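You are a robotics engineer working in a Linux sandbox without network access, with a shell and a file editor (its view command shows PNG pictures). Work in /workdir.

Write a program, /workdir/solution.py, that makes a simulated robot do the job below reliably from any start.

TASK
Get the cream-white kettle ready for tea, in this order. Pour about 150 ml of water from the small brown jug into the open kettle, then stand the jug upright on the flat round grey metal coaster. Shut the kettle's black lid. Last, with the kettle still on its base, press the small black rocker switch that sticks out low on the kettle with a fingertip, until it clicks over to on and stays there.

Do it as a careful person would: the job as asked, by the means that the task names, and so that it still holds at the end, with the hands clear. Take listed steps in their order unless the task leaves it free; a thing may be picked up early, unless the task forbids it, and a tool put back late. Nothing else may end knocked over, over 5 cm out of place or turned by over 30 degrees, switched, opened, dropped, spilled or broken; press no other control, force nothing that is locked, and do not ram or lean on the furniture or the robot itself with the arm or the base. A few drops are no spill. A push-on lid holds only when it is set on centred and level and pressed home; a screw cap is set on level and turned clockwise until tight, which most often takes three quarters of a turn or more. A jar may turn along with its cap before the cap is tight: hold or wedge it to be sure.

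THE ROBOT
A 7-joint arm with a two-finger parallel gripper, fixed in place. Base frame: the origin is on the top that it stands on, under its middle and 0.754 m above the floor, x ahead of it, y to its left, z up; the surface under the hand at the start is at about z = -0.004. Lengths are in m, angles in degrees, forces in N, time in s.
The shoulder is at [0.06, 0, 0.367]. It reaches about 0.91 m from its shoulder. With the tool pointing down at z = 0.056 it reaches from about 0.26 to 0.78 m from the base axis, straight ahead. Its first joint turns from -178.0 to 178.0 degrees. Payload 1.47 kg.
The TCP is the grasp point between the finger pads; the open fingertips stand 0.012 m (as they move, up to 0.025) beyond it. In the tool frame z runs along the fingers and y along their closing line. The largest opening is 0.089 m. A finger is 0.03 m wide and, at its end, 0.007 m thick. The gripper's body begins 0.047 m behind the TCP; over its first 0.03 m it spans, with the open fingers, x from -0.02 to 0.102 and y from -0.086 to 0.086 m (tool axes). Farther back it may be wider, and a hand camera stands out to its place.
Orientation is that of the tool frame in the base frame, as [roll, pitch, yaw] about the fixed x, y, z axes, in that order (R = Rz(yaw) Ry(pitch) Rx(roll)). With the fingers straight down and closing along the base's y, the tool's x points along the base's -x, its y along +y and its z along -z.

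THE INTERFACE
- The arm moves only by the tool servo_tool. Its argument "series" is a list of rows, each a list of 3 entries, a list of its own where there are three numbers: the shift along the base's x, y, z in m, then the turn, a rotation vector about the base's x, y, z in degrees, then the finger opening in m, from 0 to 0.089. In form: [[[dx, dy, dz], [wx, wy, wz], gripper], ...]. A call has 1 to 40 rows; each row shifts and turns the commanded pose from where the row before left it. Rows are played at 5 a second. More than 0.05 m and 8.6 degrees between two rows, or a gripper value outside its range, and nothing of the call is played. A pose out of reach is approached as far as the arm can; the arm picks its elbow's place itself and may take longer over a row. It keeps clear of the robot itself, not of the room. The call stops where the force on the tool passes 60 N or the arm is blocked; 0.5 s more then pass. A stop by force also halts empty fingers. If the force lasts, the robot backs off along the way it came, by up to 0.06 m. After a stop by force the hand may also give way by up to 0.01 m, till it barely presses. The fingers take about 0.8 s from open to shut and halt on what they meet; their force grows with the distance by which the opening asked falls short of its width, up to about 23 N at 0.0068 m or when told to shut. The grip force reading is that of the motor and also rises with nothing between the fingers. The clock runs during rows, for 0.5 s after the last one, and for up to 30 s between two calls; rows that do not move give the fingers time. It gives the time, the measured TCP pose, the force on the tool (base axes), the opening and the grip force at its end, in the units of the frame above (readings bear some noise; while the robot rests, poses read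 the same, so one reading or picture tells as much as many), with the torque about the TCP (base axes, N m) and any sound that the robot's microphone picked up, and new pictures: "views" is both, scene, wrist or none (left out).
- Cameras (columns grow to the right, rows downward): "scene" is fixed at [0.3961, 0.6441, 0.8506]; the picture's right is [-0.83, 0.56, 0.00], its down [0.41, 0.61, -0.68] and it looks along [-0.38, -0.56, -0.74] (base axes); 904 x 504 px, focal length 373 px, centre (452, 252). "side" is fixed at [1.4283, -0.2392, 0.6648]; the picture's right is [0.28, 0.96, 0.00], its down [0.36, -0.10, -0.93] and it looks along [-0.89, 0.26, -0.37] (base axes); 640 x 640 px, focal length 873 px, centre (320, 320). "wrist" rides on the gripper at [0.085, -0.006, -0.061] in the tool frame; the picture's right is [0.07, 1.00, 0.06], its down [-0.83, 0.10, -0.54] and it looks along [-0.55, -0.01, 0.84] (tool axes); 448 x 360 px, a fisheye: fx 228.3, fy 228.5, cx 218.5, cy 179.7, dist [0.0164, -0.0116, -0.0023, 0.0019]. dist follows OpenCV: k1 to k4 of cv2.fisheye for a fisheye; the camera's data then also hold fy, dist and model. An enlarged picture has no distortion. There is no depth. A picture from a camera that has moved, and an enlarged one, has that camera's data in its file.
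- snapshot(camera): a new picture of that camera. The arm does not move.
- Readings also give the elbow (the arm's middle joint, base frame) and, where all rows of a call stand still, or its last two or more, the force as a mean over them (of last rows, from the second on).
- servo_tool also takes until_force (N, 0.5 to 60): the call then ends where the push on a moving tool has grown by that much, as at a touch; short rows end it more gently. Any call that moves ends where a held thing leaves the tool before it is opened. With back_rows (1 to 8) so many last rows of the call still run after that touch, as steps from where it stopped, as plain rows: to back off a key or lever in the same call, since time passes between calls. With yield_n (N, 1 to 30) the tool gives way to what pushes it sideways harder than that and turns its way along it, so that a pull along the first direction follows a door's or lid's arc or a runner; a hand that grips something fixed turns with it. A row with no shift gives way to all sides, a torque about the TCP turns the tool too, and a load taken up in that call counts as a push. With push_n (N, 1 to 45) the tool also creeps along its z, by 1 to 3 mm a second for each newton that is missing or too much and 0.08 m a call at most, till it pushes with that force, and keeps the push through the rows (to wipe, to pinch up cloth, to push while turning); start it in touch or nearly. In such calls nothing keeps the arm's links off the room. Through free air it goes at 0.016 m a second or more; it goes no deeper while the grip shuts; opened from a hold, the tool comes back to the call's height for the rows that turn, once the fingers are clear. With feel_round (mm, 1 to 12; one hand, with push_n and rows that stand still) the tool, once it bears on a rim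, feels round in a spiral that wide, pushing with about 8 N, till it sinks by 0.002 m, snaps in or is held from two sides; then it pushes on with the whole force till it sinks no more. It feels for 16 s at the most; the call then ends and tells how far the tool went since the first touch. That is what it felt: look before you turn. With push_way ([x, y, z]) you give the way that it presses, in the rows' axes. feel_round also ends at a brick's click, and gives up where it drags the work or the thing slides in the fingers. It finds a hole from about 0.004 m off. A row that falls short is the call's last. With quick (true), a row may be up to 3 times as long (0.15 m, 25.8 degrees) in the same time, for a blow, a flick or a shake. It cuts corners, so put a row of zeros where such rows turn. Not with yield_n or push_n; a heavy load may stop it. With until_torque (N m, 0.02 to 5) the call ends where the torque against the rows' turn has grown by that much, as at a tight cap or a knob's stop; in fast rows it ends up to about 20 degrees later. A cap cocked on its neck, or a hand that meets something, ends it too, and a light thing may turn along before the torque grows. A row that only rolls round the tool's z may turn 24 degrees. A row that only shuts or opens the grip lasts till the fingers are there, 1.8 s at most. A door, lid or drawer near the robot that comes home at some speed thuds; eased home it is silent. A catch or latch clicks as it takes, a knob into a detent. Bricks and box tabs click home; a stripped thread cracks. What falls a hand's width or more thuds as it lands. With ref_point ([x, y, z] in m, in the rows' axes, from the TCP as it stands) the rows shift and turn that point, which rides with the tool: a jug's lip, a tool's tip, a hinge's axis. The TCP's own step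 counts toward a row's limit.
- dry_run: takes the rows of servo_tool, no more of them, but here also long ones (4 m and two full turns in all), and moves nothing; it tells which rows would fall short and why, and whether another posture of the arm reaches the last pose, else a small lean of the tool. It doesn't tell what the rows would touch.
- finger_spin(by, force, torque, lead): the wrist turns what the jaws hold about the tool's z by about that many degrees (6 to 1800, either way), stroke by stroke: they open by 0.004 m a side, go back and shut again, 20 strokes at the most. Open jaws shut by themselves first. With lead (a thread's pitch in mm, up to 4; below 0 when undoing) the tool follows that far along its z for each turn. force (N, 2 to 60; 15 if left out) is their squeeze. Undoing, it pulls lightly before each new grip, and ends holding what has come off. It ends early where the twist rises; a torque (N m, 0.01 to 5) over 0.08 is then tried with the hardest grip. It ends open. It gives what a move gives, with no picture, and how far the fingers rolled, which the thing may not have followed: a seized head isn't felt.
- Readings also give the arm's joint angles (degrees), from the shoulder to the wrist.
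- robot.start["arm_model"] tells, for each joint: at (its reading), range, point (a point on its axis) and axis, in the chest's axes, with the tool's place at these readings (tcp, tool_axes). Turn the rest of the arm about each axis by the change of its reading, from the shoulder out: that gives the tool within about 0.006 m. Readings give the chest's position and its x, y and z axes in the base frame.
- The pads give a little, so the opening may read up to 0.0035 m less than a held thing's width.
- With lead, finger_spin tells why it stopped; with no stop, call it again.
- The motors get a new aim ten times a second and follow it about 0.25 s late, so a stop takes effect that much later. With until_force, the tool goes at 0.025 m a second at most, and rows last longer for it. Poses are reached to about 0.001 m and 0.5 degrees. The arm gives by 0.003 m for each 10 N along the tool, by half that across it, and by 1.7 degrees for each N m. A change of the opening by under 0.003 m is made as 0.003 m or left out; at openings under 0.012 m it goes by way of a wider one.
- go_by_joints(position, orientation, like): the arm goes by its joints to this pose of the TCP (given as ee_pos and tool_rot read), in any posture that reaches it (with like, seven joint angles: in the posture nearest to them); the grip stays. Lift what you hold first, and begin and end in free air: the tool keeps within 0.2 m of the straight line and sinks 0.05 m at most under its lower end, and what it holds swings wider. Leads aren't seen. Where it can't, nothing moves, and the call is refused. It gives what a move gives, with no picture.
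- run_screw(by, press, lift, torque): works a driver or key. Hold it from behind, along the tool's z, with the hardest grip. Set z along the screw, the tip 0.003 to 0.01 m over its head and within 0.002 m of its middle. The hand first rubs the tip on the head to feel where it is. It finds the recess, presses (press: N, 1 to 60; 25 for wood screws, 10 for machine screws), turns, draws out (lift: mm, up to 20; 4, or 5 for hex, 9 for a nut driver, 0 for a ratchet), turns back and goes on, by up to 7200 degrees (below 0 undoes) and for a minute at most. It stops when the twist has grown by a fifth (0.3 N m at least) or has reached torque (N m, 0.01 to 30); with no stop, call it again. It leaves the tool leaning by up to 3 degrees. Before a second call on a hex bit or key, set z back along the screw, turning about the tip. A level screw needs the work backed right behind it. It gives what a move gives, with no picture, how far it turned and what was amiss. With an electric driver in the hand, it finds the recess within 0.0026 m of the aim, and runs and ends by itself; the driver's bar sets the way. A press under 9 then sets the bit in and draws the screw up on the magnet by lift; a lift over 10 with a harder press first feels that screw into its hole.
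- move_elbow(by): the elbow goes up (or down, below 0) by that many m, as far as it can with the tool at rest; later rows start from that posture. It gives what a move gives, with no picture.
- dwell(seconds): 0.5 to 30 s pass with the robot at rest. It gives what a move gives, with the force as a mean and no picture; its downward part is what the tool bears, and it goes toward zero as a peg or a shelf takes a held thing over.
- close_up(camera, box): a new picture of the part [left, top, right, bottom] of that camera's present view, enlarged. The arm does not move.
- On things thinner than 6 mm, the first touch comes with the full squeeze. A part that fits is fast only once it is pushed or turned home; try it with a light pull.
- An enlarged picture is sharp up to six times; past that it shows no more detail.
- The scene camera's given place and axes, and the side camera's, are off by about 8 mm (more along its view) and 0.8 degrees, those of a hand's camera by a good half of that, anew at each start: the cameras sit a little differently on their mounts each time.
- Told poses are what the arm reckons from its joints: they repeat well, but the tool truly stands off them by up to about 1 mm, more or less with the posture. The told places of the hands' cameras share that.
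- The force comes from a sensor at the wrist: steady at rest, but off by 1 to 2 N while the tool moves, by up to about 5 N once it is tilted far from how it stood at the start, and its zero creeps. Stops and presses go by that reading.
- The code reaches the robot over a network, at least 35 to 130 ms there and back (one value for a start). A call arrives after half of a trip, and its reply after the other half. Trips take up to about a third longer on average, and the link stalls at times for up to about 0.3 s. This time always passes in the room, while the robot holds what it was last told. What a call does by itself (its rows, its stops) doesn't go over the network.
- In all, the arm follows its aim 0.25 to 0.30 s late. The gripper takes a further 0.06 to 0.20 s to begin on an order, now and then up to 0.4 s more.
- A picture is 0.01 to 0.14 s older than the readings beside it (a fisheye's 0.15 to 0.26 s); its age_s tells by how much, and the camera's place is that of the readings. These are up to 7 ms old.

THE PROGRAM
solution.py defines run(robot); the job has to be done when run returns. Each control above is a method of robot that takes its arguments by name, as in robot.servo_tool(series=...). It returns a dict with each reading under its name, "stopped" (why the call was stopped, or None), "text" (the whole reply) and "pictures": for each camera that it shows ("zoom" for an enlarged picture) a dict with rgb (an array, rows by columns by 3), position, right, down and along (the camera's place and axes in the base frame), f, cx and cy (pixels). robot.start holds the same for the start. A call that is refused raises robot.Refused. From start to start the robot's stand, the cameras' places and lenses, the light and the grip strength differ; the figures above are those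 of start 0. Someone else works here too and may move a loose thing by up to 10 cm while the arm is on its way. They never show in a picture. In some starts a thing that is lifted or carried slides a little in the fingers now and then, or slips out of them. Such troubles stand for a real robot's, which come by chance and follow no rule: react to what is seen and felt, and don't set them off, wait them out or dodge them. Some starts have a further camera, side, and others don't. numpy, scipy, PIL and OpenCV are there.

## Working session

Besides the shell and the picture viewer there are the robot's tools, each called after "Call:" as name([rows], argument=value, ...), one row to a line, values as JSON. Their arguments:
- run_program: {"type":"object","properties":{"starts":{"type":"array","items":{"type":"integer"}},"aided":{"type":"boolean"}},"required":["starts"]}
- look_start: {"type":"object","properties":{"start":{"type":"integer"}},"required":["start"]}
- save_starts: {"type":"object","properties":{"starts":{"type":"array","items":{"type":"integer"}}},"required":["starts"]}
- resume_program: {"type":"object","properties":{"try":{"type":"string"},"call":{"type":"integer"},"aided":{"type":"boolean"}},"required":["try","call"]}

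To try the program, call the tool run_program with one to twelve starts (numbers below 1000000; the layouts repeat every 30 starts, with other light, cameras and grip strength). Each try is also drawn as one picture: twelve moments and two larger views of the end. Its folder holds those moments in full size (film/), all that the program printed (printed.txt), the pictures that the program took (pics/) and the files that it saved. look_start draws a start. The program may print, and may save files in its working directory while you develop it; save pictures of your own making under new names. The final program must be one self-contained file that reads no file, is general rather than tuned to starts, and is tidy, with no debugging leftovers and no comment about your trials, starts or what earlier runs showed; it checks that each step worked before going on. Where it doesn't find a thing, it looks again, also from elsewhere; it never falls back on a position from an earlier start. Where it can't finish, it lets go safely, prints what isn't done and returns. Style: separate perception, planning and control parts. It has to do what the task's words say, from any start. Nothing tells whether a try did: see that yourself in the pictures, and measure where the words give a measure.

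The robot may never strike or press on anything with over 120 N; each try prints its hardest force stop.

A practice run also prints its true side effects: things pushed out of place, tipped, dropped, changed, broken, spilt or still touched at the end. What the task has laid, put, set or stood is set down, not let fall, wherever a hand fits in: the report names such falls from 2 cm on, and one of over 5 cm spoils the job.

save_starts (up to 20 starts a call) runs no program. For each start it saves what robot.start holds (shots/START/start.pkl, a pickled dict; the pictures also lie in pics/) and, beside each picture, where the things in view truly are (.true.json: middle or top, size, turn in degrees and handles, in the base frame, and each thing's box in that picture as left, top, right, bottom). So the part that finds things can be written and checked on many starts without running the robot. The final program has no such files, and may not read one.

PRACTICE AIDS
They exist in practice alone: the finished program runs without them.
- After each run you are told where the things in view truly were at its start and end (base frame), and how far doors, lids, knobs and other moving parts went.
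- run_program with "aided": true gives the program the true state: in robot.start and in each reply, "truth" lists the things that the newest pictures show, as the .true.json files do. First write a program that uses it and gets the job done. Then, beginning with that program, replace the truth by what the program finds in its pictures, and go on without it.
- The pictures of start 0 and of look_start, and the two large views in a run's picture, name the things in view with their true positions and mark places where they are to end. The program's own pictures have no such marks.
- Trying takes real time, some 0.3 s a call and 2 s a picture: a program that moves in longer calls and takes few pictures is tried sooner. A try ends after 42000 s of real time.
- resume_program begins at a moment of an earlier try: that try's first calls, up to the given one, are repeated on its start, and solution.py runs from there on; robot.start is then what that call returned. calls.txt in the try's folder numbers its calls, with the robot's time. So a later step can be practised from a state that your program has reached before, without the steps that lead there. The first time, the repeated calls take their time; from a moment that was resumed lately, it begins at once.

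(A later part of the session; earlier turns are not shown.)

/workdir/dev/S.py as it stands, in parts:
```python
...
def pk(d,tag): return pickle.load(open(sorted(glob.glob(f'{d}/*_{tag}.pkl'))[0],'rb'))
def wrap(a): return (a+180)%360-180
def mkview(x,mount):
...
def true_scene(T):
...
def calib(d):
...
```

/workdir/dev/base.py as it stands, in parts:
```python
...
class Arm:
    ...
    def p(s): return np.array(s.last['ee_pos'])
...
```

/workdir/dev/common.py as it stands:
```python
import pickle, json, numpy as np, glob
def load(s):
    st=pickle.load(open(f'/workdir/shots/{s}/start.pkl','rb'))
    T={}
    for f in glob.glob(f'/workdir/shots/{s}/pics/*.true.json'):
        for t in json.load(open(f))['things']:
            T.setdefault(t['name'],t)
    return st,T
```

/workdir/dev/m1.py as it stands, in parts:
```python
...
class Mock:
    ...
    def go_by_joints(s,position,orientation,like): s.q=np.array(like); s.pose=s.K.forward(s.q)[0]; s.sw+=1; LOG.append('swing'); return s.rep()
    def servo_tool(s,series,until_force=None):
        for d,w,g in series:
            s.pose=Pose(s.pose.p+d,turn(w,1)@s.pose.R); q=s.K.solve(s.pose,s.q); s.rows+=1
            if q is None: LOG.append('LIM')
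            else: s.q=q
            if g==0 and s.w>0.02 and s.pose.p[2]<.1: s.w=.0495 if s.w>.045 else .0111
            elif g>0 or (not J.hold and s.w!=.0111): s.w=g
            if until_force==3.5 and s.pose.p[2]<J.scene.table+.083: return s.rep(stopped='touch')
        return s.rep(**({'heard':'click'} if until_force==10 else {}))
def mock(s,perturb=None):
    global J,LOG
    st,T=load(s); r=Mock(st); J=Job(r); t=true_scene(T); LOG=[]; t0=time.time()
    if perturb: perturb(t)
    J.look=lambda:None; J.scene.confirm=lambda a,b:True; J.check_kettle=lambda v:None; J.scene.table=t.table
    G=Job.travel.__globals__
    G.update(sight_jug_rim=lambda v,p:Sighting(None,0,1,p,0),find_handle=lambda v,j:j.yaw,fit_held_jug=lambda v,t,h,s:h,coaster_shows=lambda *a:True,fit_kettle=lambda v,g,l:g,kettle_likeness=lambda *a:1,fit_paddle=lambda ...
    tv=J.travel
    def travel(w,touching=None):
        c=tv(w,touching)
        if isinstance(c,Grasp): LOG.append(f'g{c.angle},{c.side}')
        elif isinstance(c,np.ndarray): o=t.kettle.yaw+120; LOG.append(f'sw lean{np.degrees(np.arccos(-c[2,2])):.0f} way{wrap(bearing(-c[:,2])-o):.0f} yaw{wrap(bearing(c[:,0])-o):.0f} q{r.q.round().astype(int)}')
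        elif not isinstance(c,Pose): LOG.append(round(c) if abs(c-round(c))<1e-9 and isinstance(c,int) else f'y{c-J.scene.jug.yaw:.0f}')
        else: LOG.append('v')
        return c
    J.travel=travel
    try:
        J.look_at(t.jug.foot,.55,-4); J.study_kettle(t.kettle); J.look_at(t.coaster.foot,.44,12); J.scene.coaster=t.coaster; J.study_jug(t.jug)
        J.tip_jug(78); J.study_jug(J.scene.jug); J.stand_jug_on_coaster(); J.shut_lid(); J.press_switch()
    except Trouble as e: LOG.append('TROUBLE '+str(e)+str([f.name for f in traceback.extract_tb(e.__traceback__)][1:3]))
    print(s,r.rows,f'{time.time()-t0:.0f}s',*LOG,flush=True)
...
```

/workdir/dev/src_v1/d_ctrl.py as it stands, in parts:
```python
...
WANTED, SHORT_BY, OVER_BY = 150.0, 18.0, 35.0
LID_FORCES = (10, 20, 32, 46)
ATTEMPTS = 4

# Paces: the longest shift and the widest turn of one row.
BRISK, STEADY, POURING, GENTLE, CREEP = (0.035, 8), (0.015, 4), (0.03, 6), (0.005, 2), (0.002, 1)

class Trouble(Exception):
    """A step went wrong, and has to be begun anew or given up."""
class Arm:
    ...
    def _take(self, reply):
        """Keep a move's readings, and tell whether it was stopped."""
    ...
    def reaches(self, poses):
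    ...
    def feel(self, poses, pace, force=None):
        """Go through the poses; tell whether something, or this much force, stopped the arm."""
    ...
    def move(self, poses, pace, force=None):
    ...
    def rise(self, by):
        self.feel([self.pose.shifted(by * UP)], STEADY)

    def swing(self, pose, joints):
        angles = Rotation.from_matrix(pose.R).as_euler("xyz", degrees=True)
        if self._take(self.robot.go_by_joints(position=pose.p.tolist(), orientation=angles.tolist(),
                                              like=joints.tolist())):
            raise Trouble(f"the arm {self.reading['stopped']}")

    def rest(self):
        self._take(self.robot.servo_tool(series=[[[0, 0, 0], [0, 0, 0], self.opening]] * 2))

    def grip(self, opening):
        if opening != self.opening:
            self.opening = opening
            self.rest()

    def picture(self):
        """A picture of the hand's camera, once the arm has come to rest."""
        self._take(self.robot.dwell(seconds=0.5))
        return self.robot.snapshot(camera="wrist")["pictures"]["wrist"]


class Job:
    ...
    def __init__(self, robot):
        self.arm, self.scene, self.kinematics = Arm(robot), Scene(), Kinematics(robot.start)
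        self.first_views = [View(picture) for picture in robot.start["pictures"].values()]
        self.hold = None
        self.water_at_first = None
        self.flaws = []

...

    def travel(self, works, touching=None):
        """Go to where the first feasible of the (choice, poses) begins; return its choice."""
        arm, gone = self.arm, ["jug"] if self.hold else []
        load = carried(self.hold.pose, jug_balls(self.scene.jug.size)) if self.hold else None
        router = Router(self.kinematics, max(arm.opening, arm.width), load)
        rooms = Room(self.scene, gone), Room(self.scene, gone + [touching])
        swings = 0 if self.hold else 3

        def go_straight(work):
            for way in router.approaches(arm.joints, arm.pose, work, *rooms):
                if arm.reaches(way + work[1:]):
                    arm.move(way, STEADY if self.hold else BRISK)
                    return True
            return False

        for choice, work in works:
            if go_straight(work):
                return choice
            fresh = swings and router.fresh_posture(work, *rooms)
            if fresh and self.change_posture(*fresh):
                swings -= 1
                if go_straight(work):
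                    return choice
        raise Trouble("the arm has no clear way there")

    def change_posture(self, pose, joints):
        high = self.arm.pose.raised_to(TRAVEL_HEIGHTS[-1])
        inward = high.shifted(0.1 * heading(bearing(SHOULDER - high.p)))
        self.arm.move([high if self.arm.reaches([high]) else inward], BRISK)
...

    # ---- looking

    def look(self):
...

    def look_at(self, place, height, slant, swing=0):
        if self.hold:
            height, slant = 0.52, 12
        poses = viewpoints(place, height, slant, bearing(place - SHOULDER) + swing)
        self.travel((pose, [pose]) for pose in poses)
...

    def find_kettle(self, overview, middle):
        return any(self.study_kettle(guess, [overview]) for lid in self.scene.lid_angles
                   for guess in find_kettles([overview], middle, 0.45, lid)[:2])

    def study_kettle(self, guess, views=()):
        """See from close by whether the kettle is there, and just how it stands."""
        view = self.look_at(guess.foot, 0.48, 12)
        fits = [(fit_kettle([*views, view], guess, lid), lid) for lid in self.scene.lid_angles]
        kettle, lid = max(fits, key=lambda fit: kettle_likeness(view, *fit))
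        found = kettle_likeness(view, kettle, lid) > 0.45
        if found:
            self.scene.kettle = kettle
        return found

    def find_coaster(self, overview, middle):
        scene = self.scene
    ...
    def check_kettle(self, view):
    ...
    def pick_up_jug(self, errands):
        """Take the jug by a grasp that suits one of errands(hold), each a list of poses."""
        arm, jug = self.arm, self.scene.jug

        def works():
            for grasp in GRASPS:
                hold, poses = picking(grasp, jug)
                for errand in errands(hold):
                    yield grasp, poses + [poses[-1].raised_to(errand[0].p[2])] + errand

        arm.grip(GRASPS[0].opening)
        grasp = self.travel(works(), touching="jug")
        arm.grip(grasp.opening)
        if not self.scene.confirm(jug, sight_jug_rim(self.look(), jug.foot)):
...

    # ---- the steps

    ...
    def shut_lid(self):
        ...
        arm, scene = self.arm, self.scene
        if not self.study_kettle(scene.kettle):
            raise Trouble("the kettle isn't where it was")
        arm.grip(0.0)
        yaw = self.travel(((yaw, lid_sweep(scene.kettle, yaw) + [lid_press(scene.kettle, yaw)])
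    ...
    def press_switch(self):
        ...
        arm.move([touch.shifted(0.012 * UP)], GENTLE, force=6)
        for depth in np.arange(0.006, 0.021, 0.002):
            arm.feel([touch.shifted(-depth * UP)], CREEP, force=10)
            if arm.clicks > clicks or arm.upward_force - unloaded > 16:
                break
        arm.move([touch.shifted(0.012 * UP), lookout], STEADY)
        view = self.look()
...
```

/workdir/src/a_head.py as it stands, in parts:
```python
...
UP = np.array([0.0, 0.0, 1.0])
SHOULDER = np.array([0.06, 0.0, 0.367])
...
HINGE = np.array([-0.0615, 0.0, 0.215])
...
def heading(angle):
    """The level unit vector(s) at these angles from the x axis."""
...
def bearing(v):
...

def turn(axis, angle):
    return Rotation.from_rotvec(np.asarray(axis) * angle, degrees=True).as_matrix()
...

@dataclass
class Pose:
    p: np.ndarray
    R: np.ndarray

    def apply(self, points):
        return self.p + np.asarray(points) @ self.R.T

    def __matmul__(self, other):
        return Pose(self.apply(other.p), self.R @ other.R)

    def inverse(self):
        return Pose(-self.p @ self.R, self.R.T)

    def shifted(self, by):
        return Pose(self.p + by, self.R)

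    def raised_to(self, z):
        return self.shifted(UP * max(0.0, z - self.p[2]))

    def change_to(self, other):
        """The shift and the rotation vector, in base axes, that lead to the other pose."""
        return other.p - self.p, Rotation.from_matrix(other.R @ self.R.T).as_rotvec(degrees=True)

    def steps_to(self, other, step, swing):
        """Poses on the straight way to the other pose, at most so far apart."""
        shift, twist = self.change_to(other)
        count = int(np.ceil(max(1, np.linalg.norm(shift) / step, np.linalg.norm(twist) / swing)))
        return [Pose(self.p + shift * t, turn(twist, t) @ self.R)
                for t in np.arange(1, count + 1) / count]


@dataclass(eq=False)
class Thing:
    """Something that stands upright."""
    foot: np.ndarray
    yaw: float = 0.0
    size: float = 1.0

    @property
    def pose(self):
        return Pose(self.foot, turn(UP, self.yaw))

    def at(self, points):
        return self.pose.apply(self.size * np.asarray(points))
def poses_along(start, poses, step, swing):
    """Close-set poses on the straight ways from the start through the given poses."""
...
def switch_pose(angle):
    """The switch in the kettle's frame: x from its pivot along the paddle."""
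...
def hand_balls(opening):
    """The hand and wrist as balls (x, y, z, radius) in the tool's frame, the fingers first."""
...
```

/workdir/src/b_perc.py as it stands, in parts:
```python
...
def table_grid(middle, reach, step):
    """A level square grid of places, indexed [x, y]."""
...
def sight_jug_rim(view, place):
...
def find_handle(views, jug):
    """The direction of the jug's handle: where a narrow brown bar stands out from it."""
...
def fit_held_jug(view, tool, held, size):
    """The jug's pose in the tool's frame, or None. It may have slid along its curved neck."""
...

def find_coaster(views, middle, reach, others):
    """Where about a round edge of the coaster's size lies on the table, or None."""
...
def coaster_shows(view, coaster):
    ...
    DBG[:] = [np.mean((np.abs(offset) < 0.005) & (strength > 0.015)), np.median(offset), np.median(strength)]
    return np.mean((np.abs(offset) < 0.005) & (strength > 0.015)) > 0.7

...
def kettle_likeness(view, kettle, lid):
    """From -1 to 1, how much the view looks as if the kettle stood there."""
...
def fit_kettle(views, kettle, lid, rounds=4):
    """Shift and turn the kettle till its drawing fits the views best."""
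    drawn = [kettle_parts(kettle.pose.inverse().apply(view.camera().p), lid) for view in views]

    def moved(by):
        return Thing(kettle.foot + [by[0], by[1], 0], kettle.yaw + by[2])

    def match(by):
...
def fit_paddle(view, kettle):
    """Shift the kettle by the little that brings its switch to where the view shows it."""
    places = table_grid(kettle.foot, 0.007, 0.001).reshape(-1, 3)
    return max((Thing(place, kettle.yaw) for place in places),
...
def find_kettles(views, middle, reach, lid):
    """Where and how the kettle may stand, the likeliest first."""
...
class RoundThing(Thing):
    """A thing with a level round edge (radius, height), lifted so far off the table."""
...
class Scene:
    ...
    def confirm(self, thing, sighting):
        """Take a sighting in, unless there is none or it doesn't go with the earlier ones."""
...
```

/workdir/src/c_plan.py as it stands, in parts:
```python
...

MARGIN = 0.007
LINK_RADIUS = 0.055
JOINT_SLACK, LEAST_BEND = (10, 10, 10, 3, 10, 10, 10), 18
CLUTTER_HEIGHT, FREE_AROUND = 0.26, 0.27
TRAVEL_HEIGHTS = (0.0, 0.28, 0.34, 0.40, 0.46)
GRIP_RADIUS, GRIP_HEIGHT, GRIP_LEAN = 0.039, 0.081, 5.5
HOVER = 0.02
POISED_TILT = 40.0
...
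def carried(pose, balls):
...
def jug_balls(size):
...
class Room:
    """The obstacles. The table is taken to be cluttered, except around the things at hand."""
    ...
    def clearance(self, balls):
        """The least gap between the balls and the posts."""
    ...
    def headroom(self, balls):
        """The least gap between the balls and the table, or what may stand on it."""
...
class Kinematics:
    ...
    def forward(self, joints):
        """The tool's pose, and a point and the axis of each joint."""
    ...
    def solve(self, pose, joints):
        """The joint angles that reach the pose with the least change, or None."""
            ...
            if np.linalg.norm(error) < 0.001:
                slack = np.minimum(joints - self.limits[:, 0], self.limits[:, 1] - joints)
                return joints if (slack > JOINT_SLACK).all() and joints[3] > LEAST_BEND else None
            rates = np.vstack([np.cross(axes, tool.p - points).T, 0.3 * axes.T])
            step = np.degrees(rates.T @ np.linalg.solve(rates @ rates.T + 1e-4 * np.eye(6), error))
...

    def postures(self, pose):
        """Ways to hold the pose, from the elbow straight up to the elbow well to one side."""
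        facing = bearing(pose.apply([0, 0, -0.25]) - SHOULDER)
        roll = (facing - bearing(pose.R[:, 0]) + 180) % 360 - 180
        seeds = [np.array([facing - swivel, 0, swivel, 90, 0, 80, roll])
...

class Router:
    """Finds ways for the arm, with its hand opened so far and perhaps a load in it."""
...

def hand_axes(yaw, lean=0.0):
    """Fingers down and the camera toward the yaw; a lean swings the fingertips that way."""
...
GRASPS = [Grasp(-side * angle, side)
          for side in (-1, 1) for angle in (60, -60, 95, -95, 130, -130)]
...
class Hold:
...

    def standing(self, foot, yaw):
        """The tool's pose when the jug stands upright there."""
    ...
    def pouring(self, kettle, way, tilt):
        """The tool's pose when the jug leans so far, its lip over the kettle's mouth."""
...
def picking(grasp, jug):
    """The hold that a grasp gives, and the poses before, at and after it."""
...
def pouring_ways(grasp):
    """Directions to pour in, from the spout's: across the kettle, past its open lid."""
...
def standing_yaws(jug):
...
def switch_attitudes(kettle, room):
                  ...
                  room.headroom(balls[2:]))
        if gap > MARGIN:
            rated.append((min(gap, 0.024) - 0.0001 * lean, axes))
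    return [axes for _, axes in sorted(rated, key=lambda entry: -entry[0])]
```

```bash
cd /workdir && cat > dev/ed.py <<'E'
A='/workdir/src/a_head.py'; B='/workdir/src/b_perc.py'; C='/workdir/src/c_plan.py'; D='/workdir/src/d_ctrl.py'
def sub(f,a,b):
    s=open(f).read(); assert s.count(a)==1,(f,a,s.count(a)); open(f,'w').write(s.replace(a,b))
def between(f,a,b,new):
    s=open(f).read(); i=s.index(a); j=s.index(b,i) if b else len(s); open(f,'w').write(s[:i]+new+s[j:])
E
python3 - <<'E'
import sys; sys.path.insert(0,'/workdir/dev')
from ed import *
sub(A,'''def turn(axis, angle):''','''def wrapped(angle):
    return (angle + 180) % 360 - 180


def turn(axis, angle):''')
sub(C,'roll = (facing - bearing(pose.R[:, 0]) + 180) % 360 - 180','roll = wrapped(facing - bearing(pose.R[:, 0]))')
sub(C,'HOVER = 0.02','HOVER = 0.03')
sub(C,'''    def standing(self, foot, yaw):''','''    @property
    def slide(self):
        return self.pose.inverse().p[2] - GRIP_HEIGHT

    def standing(self, foot, yaw):''')
sub(B,'''        return Thing(kettle.foot + [by[0], by[1], 0], kettle.yaw + by[2])
''','''        yaw = kettle.yaw + by[2]
        return Thing(kettle.at([by[0] + pivot, by[1], 0]) - pivot * heading(yaw), yaw)
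''')
sub(B,'''    """Shift and turn the kettle till its drawing fits the views best."""
''','''    """Shift the kettle, and turn it about its dark parts, till its drawing fits the views best."""
    pivot = 0.6 * HINGE[0]
''')
sub(B,'table_grid(kettle.foot, 0.007, 0.001)','table_grid(kettle.foot, 0.01, 0.001)')
sub(D,'''LID_FORCES = (10, 20, 32, 46)
ATTEMPTS = 4
''','''AJAR, PINCHED = 0.04, 0.01
FIRM_SLIDE = 0.014
LID_FORCES = (10, 20, 32, 46)
SWITCH_FORCE, SWITCH_TRAVEL = 44, 0.016
ATTEMPTS = 5
''')
sub(D,'BRISK, STEADY, POURING, GENTLE, CREEP = (0.035, 8), (0.015, 4), (0.03, 6), (0.005, 2), (0.002, 1)',
 'BRISK, CARRYING, STEADY = (0.035, 8), (0.026, 8), (0.015, 4)\nGENTLE, CREEP = (0.005, 2), (0.002, 1)')
sub(D,'''        self.feel([self.pose.shifted(by * UP)], STEADY)
''','''        """Go straight up, and on again if a thing that has left the fingers stops the move."""
        goal = self.pose.shifted(by * UP)
        if self.feel([goal], STEADY):
            self.feel([goal], STEADY)
''')
sub(D,'STEADY if self.hold else BRISK','CARRYING if self.hold else BRISK')
sub(D,'''        self.hold = None
        self.water_at_first''','''        self.kettle_views = []
        self.hold = None
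        self.water_at_first''')
sub(D,'''        if self.hold:
            height, slant = 0.52, 12
''','')
between(D,'    def find_kettle(','    def find_coaster(','''    def find_kettle(self, overview, middle):
        return any(self.study_kettle(guess, [overview]) for lid in self.scene.lid_angles
                   for guess in find_kettles([overview], middle, 0.45, lid)[:2])

    def study_kettle(self, guess, views, swing=0):
        """See from close by whether the kettle is there, and just how it stands."""
        views = views + [self.look_at(guess.foot, 0.48, 12, swing)]
        fits = [(fit_kettle(views, guess, lid), lid) for lid in self.scene.lid_angles]
        kettle, lid = max(fits, key=lambda fit: kettle_likeness(views[-1], *fit))
        found = kettle_likeness(views[-1], kettle, lid) > 0.45
        if found:
            self.scene.kettle, self.kettle_views = kettle, views
        return found

''')
between(D,'        arm.grip(GRASPS[0].opening)','    # ---- the steps','''        arm.grip(AJAR)
        grasp = self.travel(works(), touching="jug")
        if not self.scene.confirm(jug, sight_jug_rim(self.look(), jug.foot)):
            raise Trouble("the jug isn't where it was")
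        jug.yaw = find_handle([rim.view for rim in jug.sightings], jug)
        hold, (above, at, _) = picking(grasp, jug)
        arm.move([above, at.shifted(0.06 * UP)], STEADY)
        arm.move([at], GENTLE, force=5)
        arm.grip(0.0)
        hold.seen = fit_held_jug(self.look(), arm.pose, hold.pose, jug.size)
        if (hold.seen is None or np.linalg.norm(hold.seen.p - hold.pose.p) > 0.009
                or abs(arm.width - PINCHED) > 0.004):
            raise Trouble("the fingers didn't shut on the jug as they should")
        self.hold = hold
        arm.move([arm.pose.shifted(HOVER * UP)], GENTLE)
        self.check_hold(FIRM_SLIDE)

    def check_hold(self, most_slide=np.inf):
        """See how the jug has slid in the fingers, and allow for that. Returns the view."""
        hold, view = self.hold, self.look()
        seen = fit_held_jug(view, self.arm.pose, hold.seen, self.scene.jug.size)
        if seen is not None:
            hold.pose, hold.seen = seen @ hold.seen.inverse() @ hold.pose, seen
        if seen is None or hold.slide > most_slide:
            raise Trouble("the jug has slipped")
        return view

    def carry_jug_over(self, foot):
        """Bring the jug to hover upright over a place; return how it is turned there."""
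        poses = ((yaw, self.hold.standing(foot, yaw)) for yaw in standing_yaws(self.scene.jug))
        return self.travel((yaw, [pose.shifted(HOVER * UP), pose]) for yaw, pose in poses)

    def set_jug_down(self, foot, yaw):
        """Lower the hovering jug till it stands, let go, and note where it is."""
        standing = self.hold.standing(foot, yaw)
        self.arm.move([standing.shifted(0.01 * UP)], GENTLE)
        if not self.arm.feel([standing.shifted(-0.012 * UP)], CREEP, force=3.5):
            raise Trouble("the jug met nothing to stand on")
        self.scene.jug = RoundThing(foot, yaw, self.scene.jug.size,
                                    lift=foot[2] - self.scene.table)
        self.release()

    def release(self):
        self.arm.grip(AJAR)
        self.hold = None
        self.arm.rise(0.08)

    def tip_jug(self, tilt):
        """Fetch the jug, tip it so far over the kettle and stand it back where it stood."""
        arm, scene = self.arm, self.scene

        def arc(hold, way, first, last, count=7):
            return [hold.pouring(scene.kettle, way, t) for t in np.linspace(first, last, count)]

        self.pick_up_jug(lambda hold: [arc(hold, way, 0, tilt) for way in pouring_ways(hold.grasp)])
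        hold = self.hold
        way = self.travel((way, arc(hold, way, 0, tilt)) for way in pouring_ways(hold.grasp))
        self.check_kettle(self.check_hold(FIRM_SLIDE))
        try:
            arm.move(arc(hold, way, 0, POISED_TILT), CARRYING)
            self.check_hold(FIRM_SLIDE)
            down = arc(hold, way, POISED_TILT, tilt, POURING_ROWS)
            arm.move(down + down[-1:] * POURING_ROWS + down[::-1], CARRYING)
        finally:
            leaning = np.degrees(np.arccos(min((arm.pose @ hold.pose).R[2, 2], 1)))
            arm.move(arc(hold, way, leaning, 0), CARRYING)
        self.check_hold()
        yaw = self.carry_jug_over(scene.jug.foot)
        self.check_hold()
        self.set_jug_down(scene.jug.foot, yaw)

    def free_hand(self):
        """Stand down whatever is held, and take the hand up and away."""
        arm, scene = self.arm, self.scene
        if self.hold and arm.width > 0.002:
            try:
                if arm.pose.p[2] > self.hold.standing(scene.jug.foot, 0).p[2] + 0.3 * HOVER:
                    self.carry_jug_over(scene.jug.foot)
            finally:
                arm.feel([arm.pose.shifted((scene.table - arm.pose.p[2]) * UP)], CREEP, force=3.5)
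                self.release()
        elif scene.jug and np.linalg.norm(arm.pose.p - scene.jug.at(GRIP_HEIGHT * UP)) < 0.075:
            arm.grip(AJAR)
        self.hold = None
        arm.rise(float(np.clip(TRAVEL_HEIGHTS[-1] - arm.pose.p[2], 0, 0.1)))

''')
sub(D,'FIRM_SLIDE = 0.014\n','FIRM_SLIDE = 0.014\nPOURING_ROWS = 9\n')
sub(D,'''        if not self.study_kettle(scene.kettle):
            raise Trouble("the kettle isn't where it was")
''','''        switch_side = wrapped(scene.kettle.yaw + 80 - bearing(scene.kettle.foot - SHOULDER))
        if not self.study_kettle(scene.kettle, self.kettle_views, np.clip(switch_side, -90, 90)):
            raise Trouble("the kettle isn't where it was")
''')
sub(D,'''        for depth in np.arange(0.006, 0.021, 0.002):
            arm.feel([touch.shifted(-depth * UP)], CREEP, force=10)
            if arm.clicks > clicks or arm.upward_force - unloaded > 16:
                break
''','''        arm.feel([touch.shifted(-0.004 * UP)], CREEP, force=6)
        while (arm.clicks == clicks and arm.upward_force - unloaded < SWITCH_FORCE
               and arm.pose.p[2] > touch.p[2] - SWITCH_TRAVEL):
            arm.move([arm.pose.shifted(-0.0018 * UP)], CREEP)
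''')
sub(B,'& (strength > 0.015)) > 0.7','& (strength > 0.015)) > 0.6')
E
python3 - <<'E'
import sys; sys.path.insert(0,'/workdir/dev')
from ed import *
M='/workdir/dev/m1.py'
sub(M,"s.w=.0495 if s.w>.045 else .0111","s.w=.0111")
sub(M,"J.study_kettle(t.kettle);","J.study_kettle(t.kettle,[]);")
sub(M,"if until_force==10 else {}","if until_force in (10,6) else {}")
sub(M,"J.scene.table+.083","J.scene.table+.086")
E
cd dev; (python3 m1.py $(seq 0 14) > /tmp/m_a.txt 2>&1 & python3 m1.py $(seq 15 29) > /tmp/m_b.txt 2>&1; wait); cat /tmp/m_a.txt /tmp/m_b.txt | cut -c1-200
```

```text
0 443 1s swing v v v v v v g60,-1 -90 y0 v v v g60,-1 y0 v swing 0 sw lean18 way-0 yaw0 q[ 58   5  -6 148 -26  38 -41]
1 444 1s v v v v v v g60,-1 -90 y0 v v v g60,-1 y0 LIM LIM LIM LIM LIM swing v 0 swing sw lean34 way-40 yaw-134 q[ -4 -17 -50 172 -71  51  71]
2 457 1s swing v v v v v v g60,-1 -90 y0 v v v g60,-1 y0 LIM LIM LIM LIM LIM LIM LIM LIM LIM LIM LIM swing v 0 sw lean34 way-70 yaw16 q[-125  -19  104  156    0   49 -119]
3 89 1s swing v v v v v v g-60,-1 TROUBLE the arm has no clear way there['tip_jug', 'travel']
4 465 1s v v v v v v g60,-1 -90 y0 v v v g60,-1 y-30 v swing 0 swing sw lean18 way-30 yaw1 q[ 41 -49 -71 175 -83  63 -75]
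5 463 1s v v v v v v g60,-1 -90 y0 v v v g60,-1 y0 v 0 sw lean18 way0 yaw0 q[ 21   7  33 146 -34  39 -41]
6 461 1s v v v v v v g60,-1 -90 y0 v v v g60,-1 y0 v swing 0 sw lean18 way0 yaw0 q[ 40  -1   1 158 -35  32 -46]
7 468 1s v v v v v v g60,-1 -90 y0 v v v g60,-1 y0 v swing 0 sw lean18 way0 yaw0 q[ 47  -1   0 156 -33  34 -47]
8 415 1s swing v v v v v v g60,-1 -90 y0 v v v g60,-1 y0 v swing 0 sw lean18 way0 yaw0 q[ 50   5  -1 150 -32  34 -46]
9 437 1s v v v v v v g60,-1 -90 y0 v v v g60,-1 y0 v swing 0 sw lean18 way0 yaw0 q[ 76   5   1 150 -33  34 -49]
10 454 1s v v v v v v g60,-1 -90 y0 v v v g60,-1 y0 v swing 0 sw lean18 way0 yaw0 q[ 56   4   0 150 -31  35 -47]
11 88 1s swing v v v v v v g-60,-1 TROUBLE the arm has no clear way there['tip_jug', 'travel']
12 453 1s swing v v v v v v g60,-1 -90 y0 v v v g60,-1 y0 v swing 0 sw lean18 way0 yaw-0 q[ 48   1  -1 155 -32  34 -45]
13 434 1s swing v v v v v v g60,-1 -90 y0 v v v g60,-1 y0 v swing 0 swing sw lean18 way-20 yaw1 q[  9 -24 -47 173 -60  41 -57]
14 456 1s swing v v v v v v g60,-1 -90 y0 v v v g60,-1 y0 v swing 0 sw lean18 way0 yaw0 q[ 55   5  -1 148 -30  36 -47]
15 429 1s swing v v v v v v g60,-1 -90 y0 v v v g60,-1 y0 v swing 0 sw lean18 way-0 yaw-0 q[ 63   7  -6 146 -25  38 -40]
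16 439 1s swing v v v v v v g60,-1 -90 y0 v v v g60,-1 y0 v swing 0 sw lean18 way-0 yaw0 q[ 50   7  -3 146 -28  37 -44]
17 455 1s v v v v v v g60,-1 -90 y0 v v v g60,-1 y0 v swing 0 sw lean18 way0 yaw0 q[ 40  -1   2 156 -34  33 -50]
18 446 1s v v v v v v g60,-1 -90 y0 v v v g60,-1 y0 swing v 0 sw lean18 way0 yaw0 q[ 24   7  27 148 -35  37 -43]
19 109 1s v v v v v v g-60,-1 TROUBLE the arm has no clear way there['tip_jug', 'travel']
20 454 1s v v v v v v g60,-1 -90 y0 v v v g60,-1 y0 v swing 0 sw lean18 way0 yaw0 q[ 75   1   3 154 -36  32 -52]
21 467 2s v v v v v v swing g60,-1 -90 y0 v v v swing g60,-1 y0 swing v 0 swing sw lean26 way-40 yaw3 q[ -7 -17   1 176 -46  36 -77]
22 436 1s swing v v v v v v g60,-1 -90 y0 v v v g60,-1 y0 v swing 0 sw lean18 way0 yaw0 q[ 47  -1   0 157 -33  33 -47]
23 458 1s v v v v v v g60,-1 -90 y0 v v v g60,-1 y0 v 0 sw lean18 way0 yaw0 q[ 23   8  22 145 -34  38 -43]
24 439 1s swing v v v v v v g60,-1 -90 y0 v v v g60,-1 y0 v swing 0 sw lean18 way0 yaw0 q[ 38  -2   3 157 -35  32 -50]
25 466 1s v v v v v v g60,-1 -90 y0 v v v g60,-1 y0 v swing 0 sw lean18 way0 yaw0 q[ 50   3   0 151 -32  35 -48]
26 441 1s swing v v v v v v swing g60,-1 -90 y0 v v v g60,-1 y0 LIM LIM LIM LIM LIM LIM swing v 0 swing sw lean50 way70 yaw-7 q[-95  14   1 150  27  64  80]
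27 460 1s v v v v v v g60,-1 -90 y0 v v v g60,-1 y0 v swing 0 sw lean18 way0 yaw0 q[ 80   4   1 152 -34  33 -48]
28 108 1s v v v v v v g-60,-1 TROUBLE the arm has no clear way there['tip_jug', 'travel']
29 446 1s v v v v v v g60,-1 -90 y0 v v v g60,-1 y0 v 0 sw lean18 way0 yaw0 q[ 30   1  19 155 -33  34 -44]
```

```bash
cd /workdir/dev && cat > k3.py <<'E'
from S import *
def cases():
    for d,n in (('009_start0',18),('009_start0',36),('009_start26',9)):
        d='/workdir/runs/'+d
        mount=pickle.load(open(sorted(glob.glob(d+'/[0-9]*.pkl'))[-1],'rb'))['mount']; x=pk(d,'study_kettle')
        yield d[14:],mkview(x,mount),mkview(pk(d,'find'),mount),mkview(pickle.load(open(f'{d}/{n:02d}_check_hold.pkl','rb')),mount),mkview(pk(d,'find_coaster'),mount),true_scene(x['truth']).kettle
    for d in sorted(glob.glob('/workdir/runs/007*')):
        V,sc=calib(d); yield d[14:],V('kettle'),V('survey'),V('t0',.05),V('coaster'),sc.kettle
rng=np.random.default_rng(0); E={}
pad=switch_pose(0).apply([.04,0,0])
for nm,v,o,t,c,k in cases():
    line=''
    for key,views in (('vo',[v,o]),('t',[t]),('vot',[v,o,t]),('voc',[v,o,c])):
        es=[]
        for dy in(-5,5):
            g=Thing(k.foot+np.r_[rng.normal(0,.004,2),0],k.yaw+dy); f=fit_kettle(views,g,82); es.append(np.r_[k.pose.inverse().apply(f.foot)[:2]*1e3,wrap(f.yaw-k.yaw),np.linalg.norm(f.at(pad)-k.at(pad))*1e3])
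        E.setdefault(key,[]).extend(es); line+=f' | {es[0][2]:5.1f} {es[1][2]:5.1f}'
    print(nm.ljust(20),line)
for k,e in E.items(): e=np.array(e); print(k,e.mean(0),e.std(0),abs(e).max(0))
E
python3 k3.py
```

```text
009_start0            |   1.9   1.9 |  -5.0  -1.9 |   0.6   0.6 |   1.9   1.9
009_start0            |   1.9   1.9 |  -1.9  -1.2 |   0.6   1.2 |   1.9   1.9
009_start26           |  -2.5  -3.1 |  -3.8  -2.5 |  -2.5  -2.5 |  -3.8  -2.5
007_start0            |   0.6   0.6 |  -1.9  -1.9 |   0.0   0.0 |   0.6   0.6
007_start1            |  -1.2  -1.9 |  -1.2   0.0 |  -1.2  -1.9 |  -2.5  -2.5
007_start11           |  -1.2  -0.6 |  -4.4  -5.0 |  -1.2  -1.2 |  -0.6  -0.6
007_start2            |  -3.1  -3.1 |   1.2   0.0 |  -2.5  -2.5 |  -2.5  -2.5
007_start26           |  -1.2  -0.6 |  -2.5  -2.5 |  -1.9  -1.2 |  -0.6   0.6
007_start6            |   0.0  -0.6 |   0.6   0.6 |   0.6   0.0 |   0.0  -0.6
007_start8            |   0.0   0.0 |  -2.5  -1.2 |  -0.6  -0.6 |   0.6   1.2
007_start9            |  -1.2  -1.2 |  -1.9  -1.9 |  -1.2  -1.2 |  -1.2  -1.2
vo [-0.6 -0.9 -0.6  4. ] [2.2 1.  1.6 1.9] [4.1 2.9 3.1 7.7]
t [ 0.4  0.  -1.8  4.6] [1.4 0.9 1.7 3. ] [ 2.5  1.8  5.  10.9]
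vot [-0.1 -0.6 -0.9  3.3] [1.9 0.9 1.2 2. ] [3.1 2.6 2.5 7.3]
voc [-0.5 -1.1 -0.5  4.3] [2.2 1.1 1.7 2. ] [3.4 2.8 3.8 8.3]
```

```bash
cd /workdir && python3 - <<'E'
import sys; sys.path.insert(0,'/workdir/dev')
from ed import *
sub(D,'''        switch_side = wrapped(scene.kettle.yaw + 80 - bearing(scene.kettle.foot - SHOULDER))
        if not self.study_kettle(scene.kettle, self.kettle_views, np.clip(switch_side, -90, 90)):
''','''        if not self.study_kettle(scene.kettle, self.kettle_views):
''')
sub(D,'def study_kettle(self, guess, views, swing=0):','def study_kettle(self, guess, views):')
sub(D,'self.look_at(guess.foot, 0.48, 12, swing)','self.look_at(guess.foot, 0.48, 12)')
sub(A,'''def wrapped(angle):
    return (angle + 180) % 360 - 180


''','')
sub(C,'roll = wrapped(facing - bearing(pose.R[:, 0]))','roll = (facing - bearing(pose.R[:, 0]) + 180) % 360 - 180')
sub(D,'''        arm, jug = self.arm, self.scene.jug

        def works():
            for grasp in GRASPS:
                hold, poses = picking(grasp, jug)
                for errand in errands(hold):
                    yield grasp, poses + [poses[-1].raised_to(errand[0].p[2])] + errand
''','''        arm, jug = self.arm, self.scene.jug
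        room, balls = Room(self.scene, ["jug"]), jug_balls(jug.size)

        def works():
            for grasp in GRASPS:
                hold, poses = picking(grasp, jug)
                for errand in errands(hold):
                    swept = np.vstack([carried(pose @ hold.pose, balls) for pose in errand])
                    if room.clearance(swept) > 1.5 * MARGIN:
                        yield grasp, poses + [poses[-1].raised_to(errand[0].p[2])] + errand
''')
E
cd dev; cat > m4.py <<'E'
from m1 import *
dy=float(sys.argv[1])
def pert(t): t.kettle.yaw+=dy
for s in map(int,sys.argv[2:]): mock(s,pert)
E
H="1 2 3 4 11 13 19 21 26 28"; (python3 m4.py 0 0 5 9 18 $H > /tmp/m_a.txt 2>&1 & python3 m4.py -4 $H > /tmp/m_b.txt 2>&1; wait); cat /tmp/m_a.txt /tmp/m_b.txt | cut -c1-200
```

```text
0 450 1s swing v v v v v v g60,-1 -90 y0 v v v g60,-1 y0 v swing 0 sw lean18 way-0 yaw0 q[ 58   5  -6 148 -26  38 -41]
5 464 1s v v v v v v g60,-1 -90 y0 v v v g60,-1 y0 v 0 sw lean18 way0 yaw0 q[ 32   7  22 146 -32  38 -43]
9 445 1s v v v v v v g60,-1 -90 y0 v v v g60,-1 y0 v swing 0 sw lean18 way0 yaw0 q[ 76   5   1 150 -33  34 -49]
18 439 1s v v v v v v g60,-1 -90 y0 v v v g60,-1 y0 swing v 0 sw lean18 way0 yaw0 q[ 39   6  12 148 -33  36 -45]
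1 442 1s v v v v v v g60,-1 -90 y0 v v v g60,-1 y0 LIM LIM LIM LIM LIM swing v swing 0 swing sw lean34 way-40 yaw-134 q[ -4 -17 -50 172 -71  51  71]
2 442 1s swing v v v v v v g60,-1 -90 y0 v v v g60,-1 y0 LIM LIM LIM LIM LIM LIM LIM LIM LIM LIM LIM swing v 0 swing sw lean34 way-70 yaw16 q[ -25    4   -2  155  -24   52 -100]
3 444 2s swing v v v v v v swing g95,-1 -90 y0 v v v g-60,-1 y0 v 0 swing sw lean26 way-40 yaw-13 q[-17 -13 -46 166 -62  41 -62]
4 476 1s v v v v v v g60,-1 -90 y0 v v v g60,-1 y-30 v swing 0 swing sw lean18 way-30 yaw1 q[ 41 -49 -71 175 -83  63 -75]
11 454 3s swing v v v v v v swing g130,-1 -90 y0 v v v g60,-1 y-30 LIM LIM LIM LIM LIM LIM LIM swing v swing 0 sw lean50 way50 yaw116 q[-139   10   31  158   31   58  -40]
13 445 1s swing v v v v v v g60,-1 -90 y0 v v v g60,-1 y0 v 0 swing sw lean18 way-20 yaw1 q[  9 -24 -47 173 -60  41 -57]
19 468 4s v v v v v v swing g130,-1 -90 y0 v v v g-60,-1 y0 v 0 swing sw lean50 way50 yaw116 q[-103   11    3  155   34   61  -44]
21 482 1s v v v v v v swing g60,-1 -90 y0 v v v swing g60,-1 y0 v swing 0 swing sw lean26 way-40 yaw3 q[ -7 -17   1 176 -46  36 -77]
26 441 1s swing v v v v v v swing g60,-1 -90 y0 v v v g60,-1 y0 LIM LIM LIM LIM LIM LIM swing v swing 0 swing sw lean50 way70 yaw-7 q[-95  14   1 150  27  64  80]
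28 466 4s v v v v v v swing g130,-1 -90 y-90 v v v g60,-1 y0 v swing 0 swing sw lean34 way-50 yaw-10 q[ -1 -15   0 176 -51  44 -62]
1 473 1s v v v v v v g60,-1 -90 y0 v v v swing g60,-1 y0 v 0 swing sw lean26 way-30 yaw-30 q[ -1 -49 -71 175 -87  70 -37]
2 443 1s swing v v v v v v g60,-1 -90 y0 v v v g60,-1 y0 LIM LIM LIM LIM LIM LIM LIM LIM LIM LIM swing v 0 swing sw lean26 way-40 yaw-13 q[ 18 -14 -47 167 -48  47 -46]
3 442 2s swing v v v v v v swing g95,-1 -90 y0 v v v g-60,-1 y0 v 0 swing sw lean18 way-20 yaw1 q[ -3 -38 -73 168 -81  52 -71]
4 474 1s v v v v v v g60,-1 -90 y0 v v v g60,-1 y-30 v swing 0 swing sw lean18 way-20 yaw1 q[ 41 -50 -72 175 -85  62 -69]
11 443 3s swing v v v v v v swing g130,-1 -90 y0 v v v g60,-1 y-30 LIM LIM LIM LIM LIM LIM LIM swing v swing 0 swing sw lean50 way60 yaw-63 q[-147   12   42  157   26   58  152]
13 445 1s swing v v v v v v g60,-1 -90 y0 v v v g60,-1 y0 v 0 swing sw lean18 way0 yaw0 q[  7 -26 -47 176 -69  39 -47]
19 467 3s v v v v v v swing g130,-1 -90 y0 v v v g-60,-1 y0 v 0 swing sw lean50 way60 yaw-63 q[-139   15   40  155   22   58  153]
21 478 1s v v v v v v g60,-1 -90 y0 v v v swing g60,-1 y0 v swing 0 swing sw lean18 way-30 yaw1 q[ 25 -29 -47 177 -66  43 -70]
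26 443 1s swing v v v v v v swing g60,-1 -90 y0 v v v g60,-1 y0 LIM LIM LIM LIM LIM LIM swing v swing 0 swing sw lean50 way70 yaw4 q[-97  11   1 153  29  63  65]
28 461 1s v v v v v v g60,-1 -90 y-30 v v v g60,-1 y0 v 0 sw lean26 way-50 yaw3 q[ 26 -23 -42 175 -60  49 -77]
```

```bash
cd /workdir && python3 - <<'E'
import sys; sys.path.insert(0,'/workdir/dev')
from ed import *
sub(C,'''                slack = np.minimum(joints - self.limits[:, 0], self.limits[:, 1] - joints)
                return joints if (slack > JOINT_SLACK).all() and joints[3] > LEAST_BEND else None
''','''                return joints
''')
sub(C,'''    def postures(self, pose):''','''    def leeway(self, joints):
        """How far the joints are from their limits, as a share of how far they should be."""
        slack = np.minimum(joints - self.limits[:, 0], self.limits[:, 1] - joints)
        return min(*(slack / JOINT_SLACK), joints[3] / LEAST_BEND)

    def postures(self, pose):''')
between(C,'class Router:','def hand_axes','''@dataclass
class Router:
    """Finds ways for the arm, its hand and perhaps a load, with this share of the margins."""
    kinematics: Kinematics
    hand: np.ndarray
    load: np.ndarray
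    care: float

    def is_clear(self, joints, room):
        tool, points, axes = self.kinematics.forward(joints)
        hand, elbow, wrist = carried(tool, self.hand), points[3], points[5]
        upper_arm = np.linspace(points[1], points[2], 6)
        links = np.vstack([upper_arm[-1], elbow + np.outer([-0.04, 0.04], axes[3]),
                           np.linspace(wrist - 0.33 * axes[4], wrist, 7),
                           wrist + np.outer([-0.035, 0.035], axes[5])])
        balls = np.vstack([hand, np.c_[links, np.full(len(links), LINK_RADIUS)]])
        gaps = [room.clearance(balls), room.headroom(balls), elbow[2] - SHOULDER[2] - 0.1,
                (cdist(hand[:, :3], upper_arm) - hand[:, 3:]).min() - LINK_RADIUS]
        if self.load is not None:
            gaps.append(room.clearance(carried(tool, self.load)))
        return min(min(gaps) / MARGIN, self.kinematics.leeway(joints)) > self.care

    def rehearse(self, joints, poses, room):
        """The joint angles after going straight through the poses, or None if it can't."""
        if joints is None:
            return None
        for pose in poses_along(self.kinematics.forward(joints)[0], poses, 0.025, 10):
            joints = self.kinematics.solve(pose, joints)
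            if joints is None or not self.is_clear(joints, room):
                return None
        return joints

    def approaches(self, joints, here, work, room, work_room):
        """Ways up, across and down to the work's first pose, from where it can be done."""
        floor = max(here.p[2], work[0].p[2])
        for height in sorted({max(height, floor) for height in TRAVEL_HEIGHTS}):
            way = [here.raised_to(height), work[0].raised_to(height), work[0]]
            if self.rehearse(self.rehearse(joints, way, room), work[1:], work_room) is not None:
                yield way

    def change_of_posture(self, joints, here, work, room, work_room):
        """A pose to rise to, one high above the work, and joint angles that suit it; or None."""
        high, above = (pose.raised_to(TRAVEL_HEIGHTS[-1]) for pose in (here, work[0]))
        lenient = replace(self, care=CARES[-1])
        for goal in self.kinematics.postures(above):
            if not any(self.approaches(goal, above, work, room, work_room)):
                continue
            for outward in (0, -0.1, 0.1):
                start = high.shifted(outward * heading(bearing(high.p - SHOULDER)))
                risen = lenient.rehearse(joints, [start], room)
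                if risen is not None and all(lenient.is_clear(between, room)
                                             for between in np.linspace(risen, goal, 15)):
                    return start, above, goal
        return None


''')
sub(C,'MARGIN = 0.007\n','MARGIN = 0.007\nCARES = (1.0, 0.25)\n')
sub(C,'        if gap > MARGIN:\n            rated','        if gap > CARES[-1] * MARGIN:\n            rated')
between(D,'    def travel(','    # ---- looking','''    def travel(self, works, touching=None):
        """Go to where the first feasible of the (choice, poses) begins; return its choice."""
        arm, gone = self.arm, ["jug"] if self.hold else []
        hand = hand_balls(max(arm.opening, arm.width))
        load = carried(self.hold.pose, jug_balls(self.scene.jug.size)) if self.hold else None
        rooms = Room(self.scene, gone), Room(self.scene, gone + [touching])
        swings = 0 if self.hold else 3
        for care, (choice, work) in product(CARES, works):
            router = Router(self.kinematics, hand, load, care)
            if self.go_straight(router, work, rooms):
                return choice
            change = swings and router.change_of_posture(arm.joints, arm.pose, work, *rooms)
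            if change:
                swings -= 1
                if arm.swing(*change) and self.go_straight(router, work, rooms):
                    return choice
        raise Trouble("the arm has no clear way there")

    def go_straight(self, router, work, rooms):
        for way in router.approaches(self.arm.joints, self.arm.pose, work, *rooms):
            if self.arm.reaches(way + work[1:]):
                self.arm.move(way, CARRYING if self.hold else BRISK)
                return True
        return False

''')
between(D,'    def swing(','    def rest(','''    def swing(self, start, goal, joints):
        """Go to the start, and from there by the joints; tell whether the robot would."""
        self.move([start], BRISK)
        angles = Rotation.from_matrix(goal.R).as_euler("xyz", degrees=True)
        try:
            reply = self.robot.go_by_joints(position=goal.p.tolist(), orientation=angles.tolist(),
                                            like=joints.tolist())
        except self.robot.Refused:
            return False
        if self._take(reply):
            raise Trouble(f"the arm {reply['stopped']}")
        return True

''')
between(D,'    def rest(','    def picture(','''    def grip(self, opening):
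        if opening != self.opening:
            self.opening = opening
            self._take(self.robot.servo_tool(series=[[[0, 0, 0], [0, 0, 0], opening]] * 2))

''')
sub('/workdir/dev/m1.py',"if q is None: LOG.append('LIM')\n            else: s.q=q","s.q=q; lw=s.K.leeway(q)\n            if lw<.9 and LOG[-1:]!=['LIM']: LOG.append('LIM')")
E
cd dev; python3 -c "
from S import *
print(Kinematics(load(0)[0]).limits.tolist())"; (python3 m1.py $(seq 0 19) > /tmp/m_a.txt 2>&1 & python3 m1.py $(seq 20 39) > /tmp/m_b.txt 2>&1; wait); cat /tmp/m_a.txt /tmp/m_b.txt | sed 's/v v v v v v/6v/; s/v v v/3v/' | cut -c1-160; python3 m4.py -6 26 11 19;  python3 m4.py 4 26 11 19
```

```text
[[-175.0, 175.0], [-116.0, 118.0], [-175.0, 175.0], [-3.0, 181.0], [-175.0, 175.0], [-95.0, 178.0], [-175.0, 175.0]]
0 450 1s swing 6v g60,-1 -90 y0 3v g60,-1 y0 v swing 0 sw lean18 way-0 yaw0 q[ 58   5  -6 148 -26  38 -41]
1 442 1s 6v g60,-1 -90 y0 3v g60,-1 y0 LIM swing v swing 0 swing sw lean34 way-50 yaw-44 q[-117  -37   87  174   17   29  -82]
2 318 1s swing 6v g60,-1 -90 y0 3v g60,-1 y0 LIM TROUBLE the arm has no clear way there['shut_lid', 'study_kettle']
3 444 3s swing 6v swing g95,-1 -90 y0 3v g-60,-1 y0 v 0 swing sw lean26 way-50 yaw3 q[-114  -12   57  165  -30   31 -100]
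4 479 8s 6v g60,-1 -90 y0 3v g60,-1 y-30 v swing 0 swing sw lean42 way-80 yaw14 q[   3   12   -2  149  -28   58 -109]
5 464 1s 6v g60,-1 -90 y0 3v g60,-1 y0 v 0 sw lean18 way0 yaw0 q[ 32   7  22 146 -32  38 -43]
6 469 1s 6v g60,-1 -90 y0 3v g60,-1 y0 v swing 0 sw lean18 way0 yaw0 q[ 40  -1   1 158 -35  32 -46]
7 476 1s 6v g60,-1 -90 y0 3v g60,-1 y0 v swing 0 sw lean18 way0 yaw0 q[ 47  -1   0 156 -33  34 -47]
8 423 1s swing 6v g60,-1 -90 y0 3v g60,-1 y0 v swing 0 sw lean18 way0 yaw0 q[ 50   5  -1 150 -32  34 -46]
9 445 1s 6v g60,-1 -90 y0 3v g60,-1 y0 v swing 0 sw lean18 way0 yaw0 q[ 76   5   1 150 -33  34 -49]
10 461 1s 6v g60,-1 -90 y0 3v g60,-1 y0 v swing 0 sw lean18 way0 yaw0 q[ 56   4   0 150 -31  35 -47]
11 443 2s swing 6v g60,-1 -90 y0 swing 3v g-60,-1 y0 v 0 swing sw lean50 way60 yaw3 q[-101   12    2  152   33   63   57]
12 472 2s swing 6v swing g60,-1 -90 y0 3v swing g60,-1 y0 LIM swing v 0 sw lean18 way0 yaw-0 q[ 34   1  13 155 -32  34 -45]
13 445 1s swing 6v g60,-1 -90 y0 3v g60,-1 y0 v 0 swing sw lean18 way-30 yaw1 q[ -85  -37   78  173   40   34 -124]
14 463 1s swing 6v g60,-1 -90 y0 3v g60,-1 y0 v swing 0 sw lean18 way0 yaw0 q[ 55   5  -1 148 -30  36 -47]
15 435 1s swing v swing 3v v v g60,-1 -90 y0 v v v g60,-1 y0 v swing 0 sw lean18 way-0 yaw-0 q[ 63   7  -6 146 -25  38 -40]
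16 448 1s swing 6v g60,-1 -90 y0 3v g60,-1 y0 v swing 0 sw lean18 way-0 yaw0 q[ 50   7  -3 146 -28  37 -44]
17 463 1s 6v g60,-1 -90 y0 3v g60,-1 y0 v 0 sw lean18 way0 yaw0 q[  7  -1  34 156 -33  33 -50]
18 439 1s 6v g60,-1 -90 y0 3v g60,-1 y0 swing v 0 sw lean18 way0 yaw0 q[ 39   6  12 148 -33  36 -45]
19 469 4s 6v swing g130,-1 -90 y0 3v g-60,-1 y0 v 0 swing sw lean50 way60 yaw-10 q[-94  15   2 149  31  63  71]
20 463 1s 6v g60,-1 -90 y0 3v g60,-1 y0 v 0 sw lean18 way0 yaw0 q[ 28   2  50 153 -39  33 -50]
21 483 3s 6v swing g60,-1 -90 y0 3v swing g60,-1 y0 v swing 0 swing sw lean34 way-70 yaw16 q[   1    1   -3  160  -31   49 -103]
22 430 1s swing v swing 3v v v g60,-1 -90 y0 v v v g60,-1 y0 swing v 0 sw lean18 way0 yaw0 q[ 36  -1  12 157 -33  33 -47]
23 460 1s 6v g60,-1 -90 y0 3v g60,-1 y0 v 0 sw lean18 way0 yaw0 q[ 34   8  11 145 -32  37 -44]
24 432 1s swing v swing 3v v v g60,-1 -90 y0 v v v g60,-1 y0 swing v 0 sw lean18 way0 yaw0 q[ 30  -2  10 157 -35  32 -51]
25 474 1s 6v g60,-1 -90 y0 3v g60,-1 y0 v swing 0 sw lean18 way0 yaw0 q[ 50   3   0 151 -32  35 -48]
26 446 10s swing 6v g60,-1 -90 y0 3v g60,-1 y0 LIM swing v 0 swing sw lean58 way80 yaw-30 q[-94  23   1 141  20  73 132]
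27 468 1s 6v g60,-1 -90 y0 3v g60,-1 y0 v 0 sw lean18 way0 yaw0 q[ 21   8  59 151 -44  36 -42]
28 473 3s 6v swing g130,-1 -90 y-90 3v g60,-1 y0 v swing 0 sw lean34 way-50 yaw-10 q[ 31 -17 -36 174 -60  51 -56]
29 446 1s 6v g60,-1 -90 y0 3v g60,-1 y0 v 0 sw lean18 way0 yaw0 q[ 45   1   4 155 -33  34 -45]
30 468 1s 6v g60,-1 -90 y0 3v g60,-1 y0 v swing 0 sw lean18 way-0 yaw0 q[ 58   5  -6 148 -26  38 -41]
31 471 1s 6v g60,-1 -90 y0 3v swing g60,-1 y0 v 0 swing sw lean34 way-40 yaw-134 q[-110  -37   88  178   20   23   13]
32 452 4s v swing 3v v v swing g-60,1 90 y0 v v v g60,-1 y0 LIM swing v 0 swing sw lean34 way-70 yaw16 q[ -25    4   -2  155  -24   52 -100]
33 457 3s 6v swing g95,-1 -90 y0 3v g-60,-1 y0 v 0 swing sw lean26 way-50 yaw3 q[-114  -12   57  165  -30   31 -100]
34 450 5s swing 6v swing g130,-1 -90 y0 3v g60,-1 y-30 v swing 0 swing sw lean26 way-50 yaw3 q[ 36 -16 -47 169 -57  45 -78]
35 464 1s 6v g60,-1 -90 y0 3v g60,-1 y0 v 0 sw lean18 way0 yaw0 q[ 31   7  23 146 -32  39 -43]
36 470 1s 6v g60,-1 -90 y0 3v g60,-1 y0 v 0 sw lean18 way0 yaw0 q[ 34  -1   6 158 -35  32 -46]
37 457 1s swing 6v g60,-1 -90 y0 3v g60,-1 y0 v swing 0 sw lean18 way0 yaw0 q[ 47   0   0 156 -33  34 -47]
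38 431 1s 6v g60,-1 -90 y0 3v g60,-1 y0 swing v 0 sw lean18 way0 yaw0 q[ 37   5  12 150 -33  35 -45]
39 444 1s 6v g60,-1 -90 y0 3v g60,-1 y0 v 0 sw lean18 way0 yaw0 q[ 37   6  40 150 -39  36 -45]
26 449 2s swing v v v v v v g60,-1 -90 y0 v v v g60,-1 y0 LIM swing v 0 swing sw lean58 way80 yaw-5 q[-95  23   1 143  25  70  87]
11 442 3s swing v v v v v v g60,-1 -90 y0 swing v v v g-60,-1 y0 v 0 swing sw lean50 way70 yaw4 q[-99  12   2 152  32  63  66]
19 466 4s v v v v v v swing g130,-1 -90 y0 v v v g-60,-1 y0 v 0 swing sw lean50 way70 yaw-48 q[-95  13   2 151  28  63 140]
26 447 2s swing v v v v v v g60,-1 -90 y0 v v v g60,-1 y0 LIM swing v 0 swing sw lean50 way70 yaw-7 q[-93  15   1 147  25  66  80]
11 442 3s swing v v v v v v g60,-1 -90 y0 swing v v v g-60,-1 y0 v 0 swing sw lean50 way50 yaw-12 q[-105   11    2  153   35   62   62]
19 473 5s v v v v v v swing g130,-1 -90 y0 v v v g-60,-1 y0 v 0 swing sw lean42 way70 yaw-16 q[-86  11   2 149  24  60  97]
```

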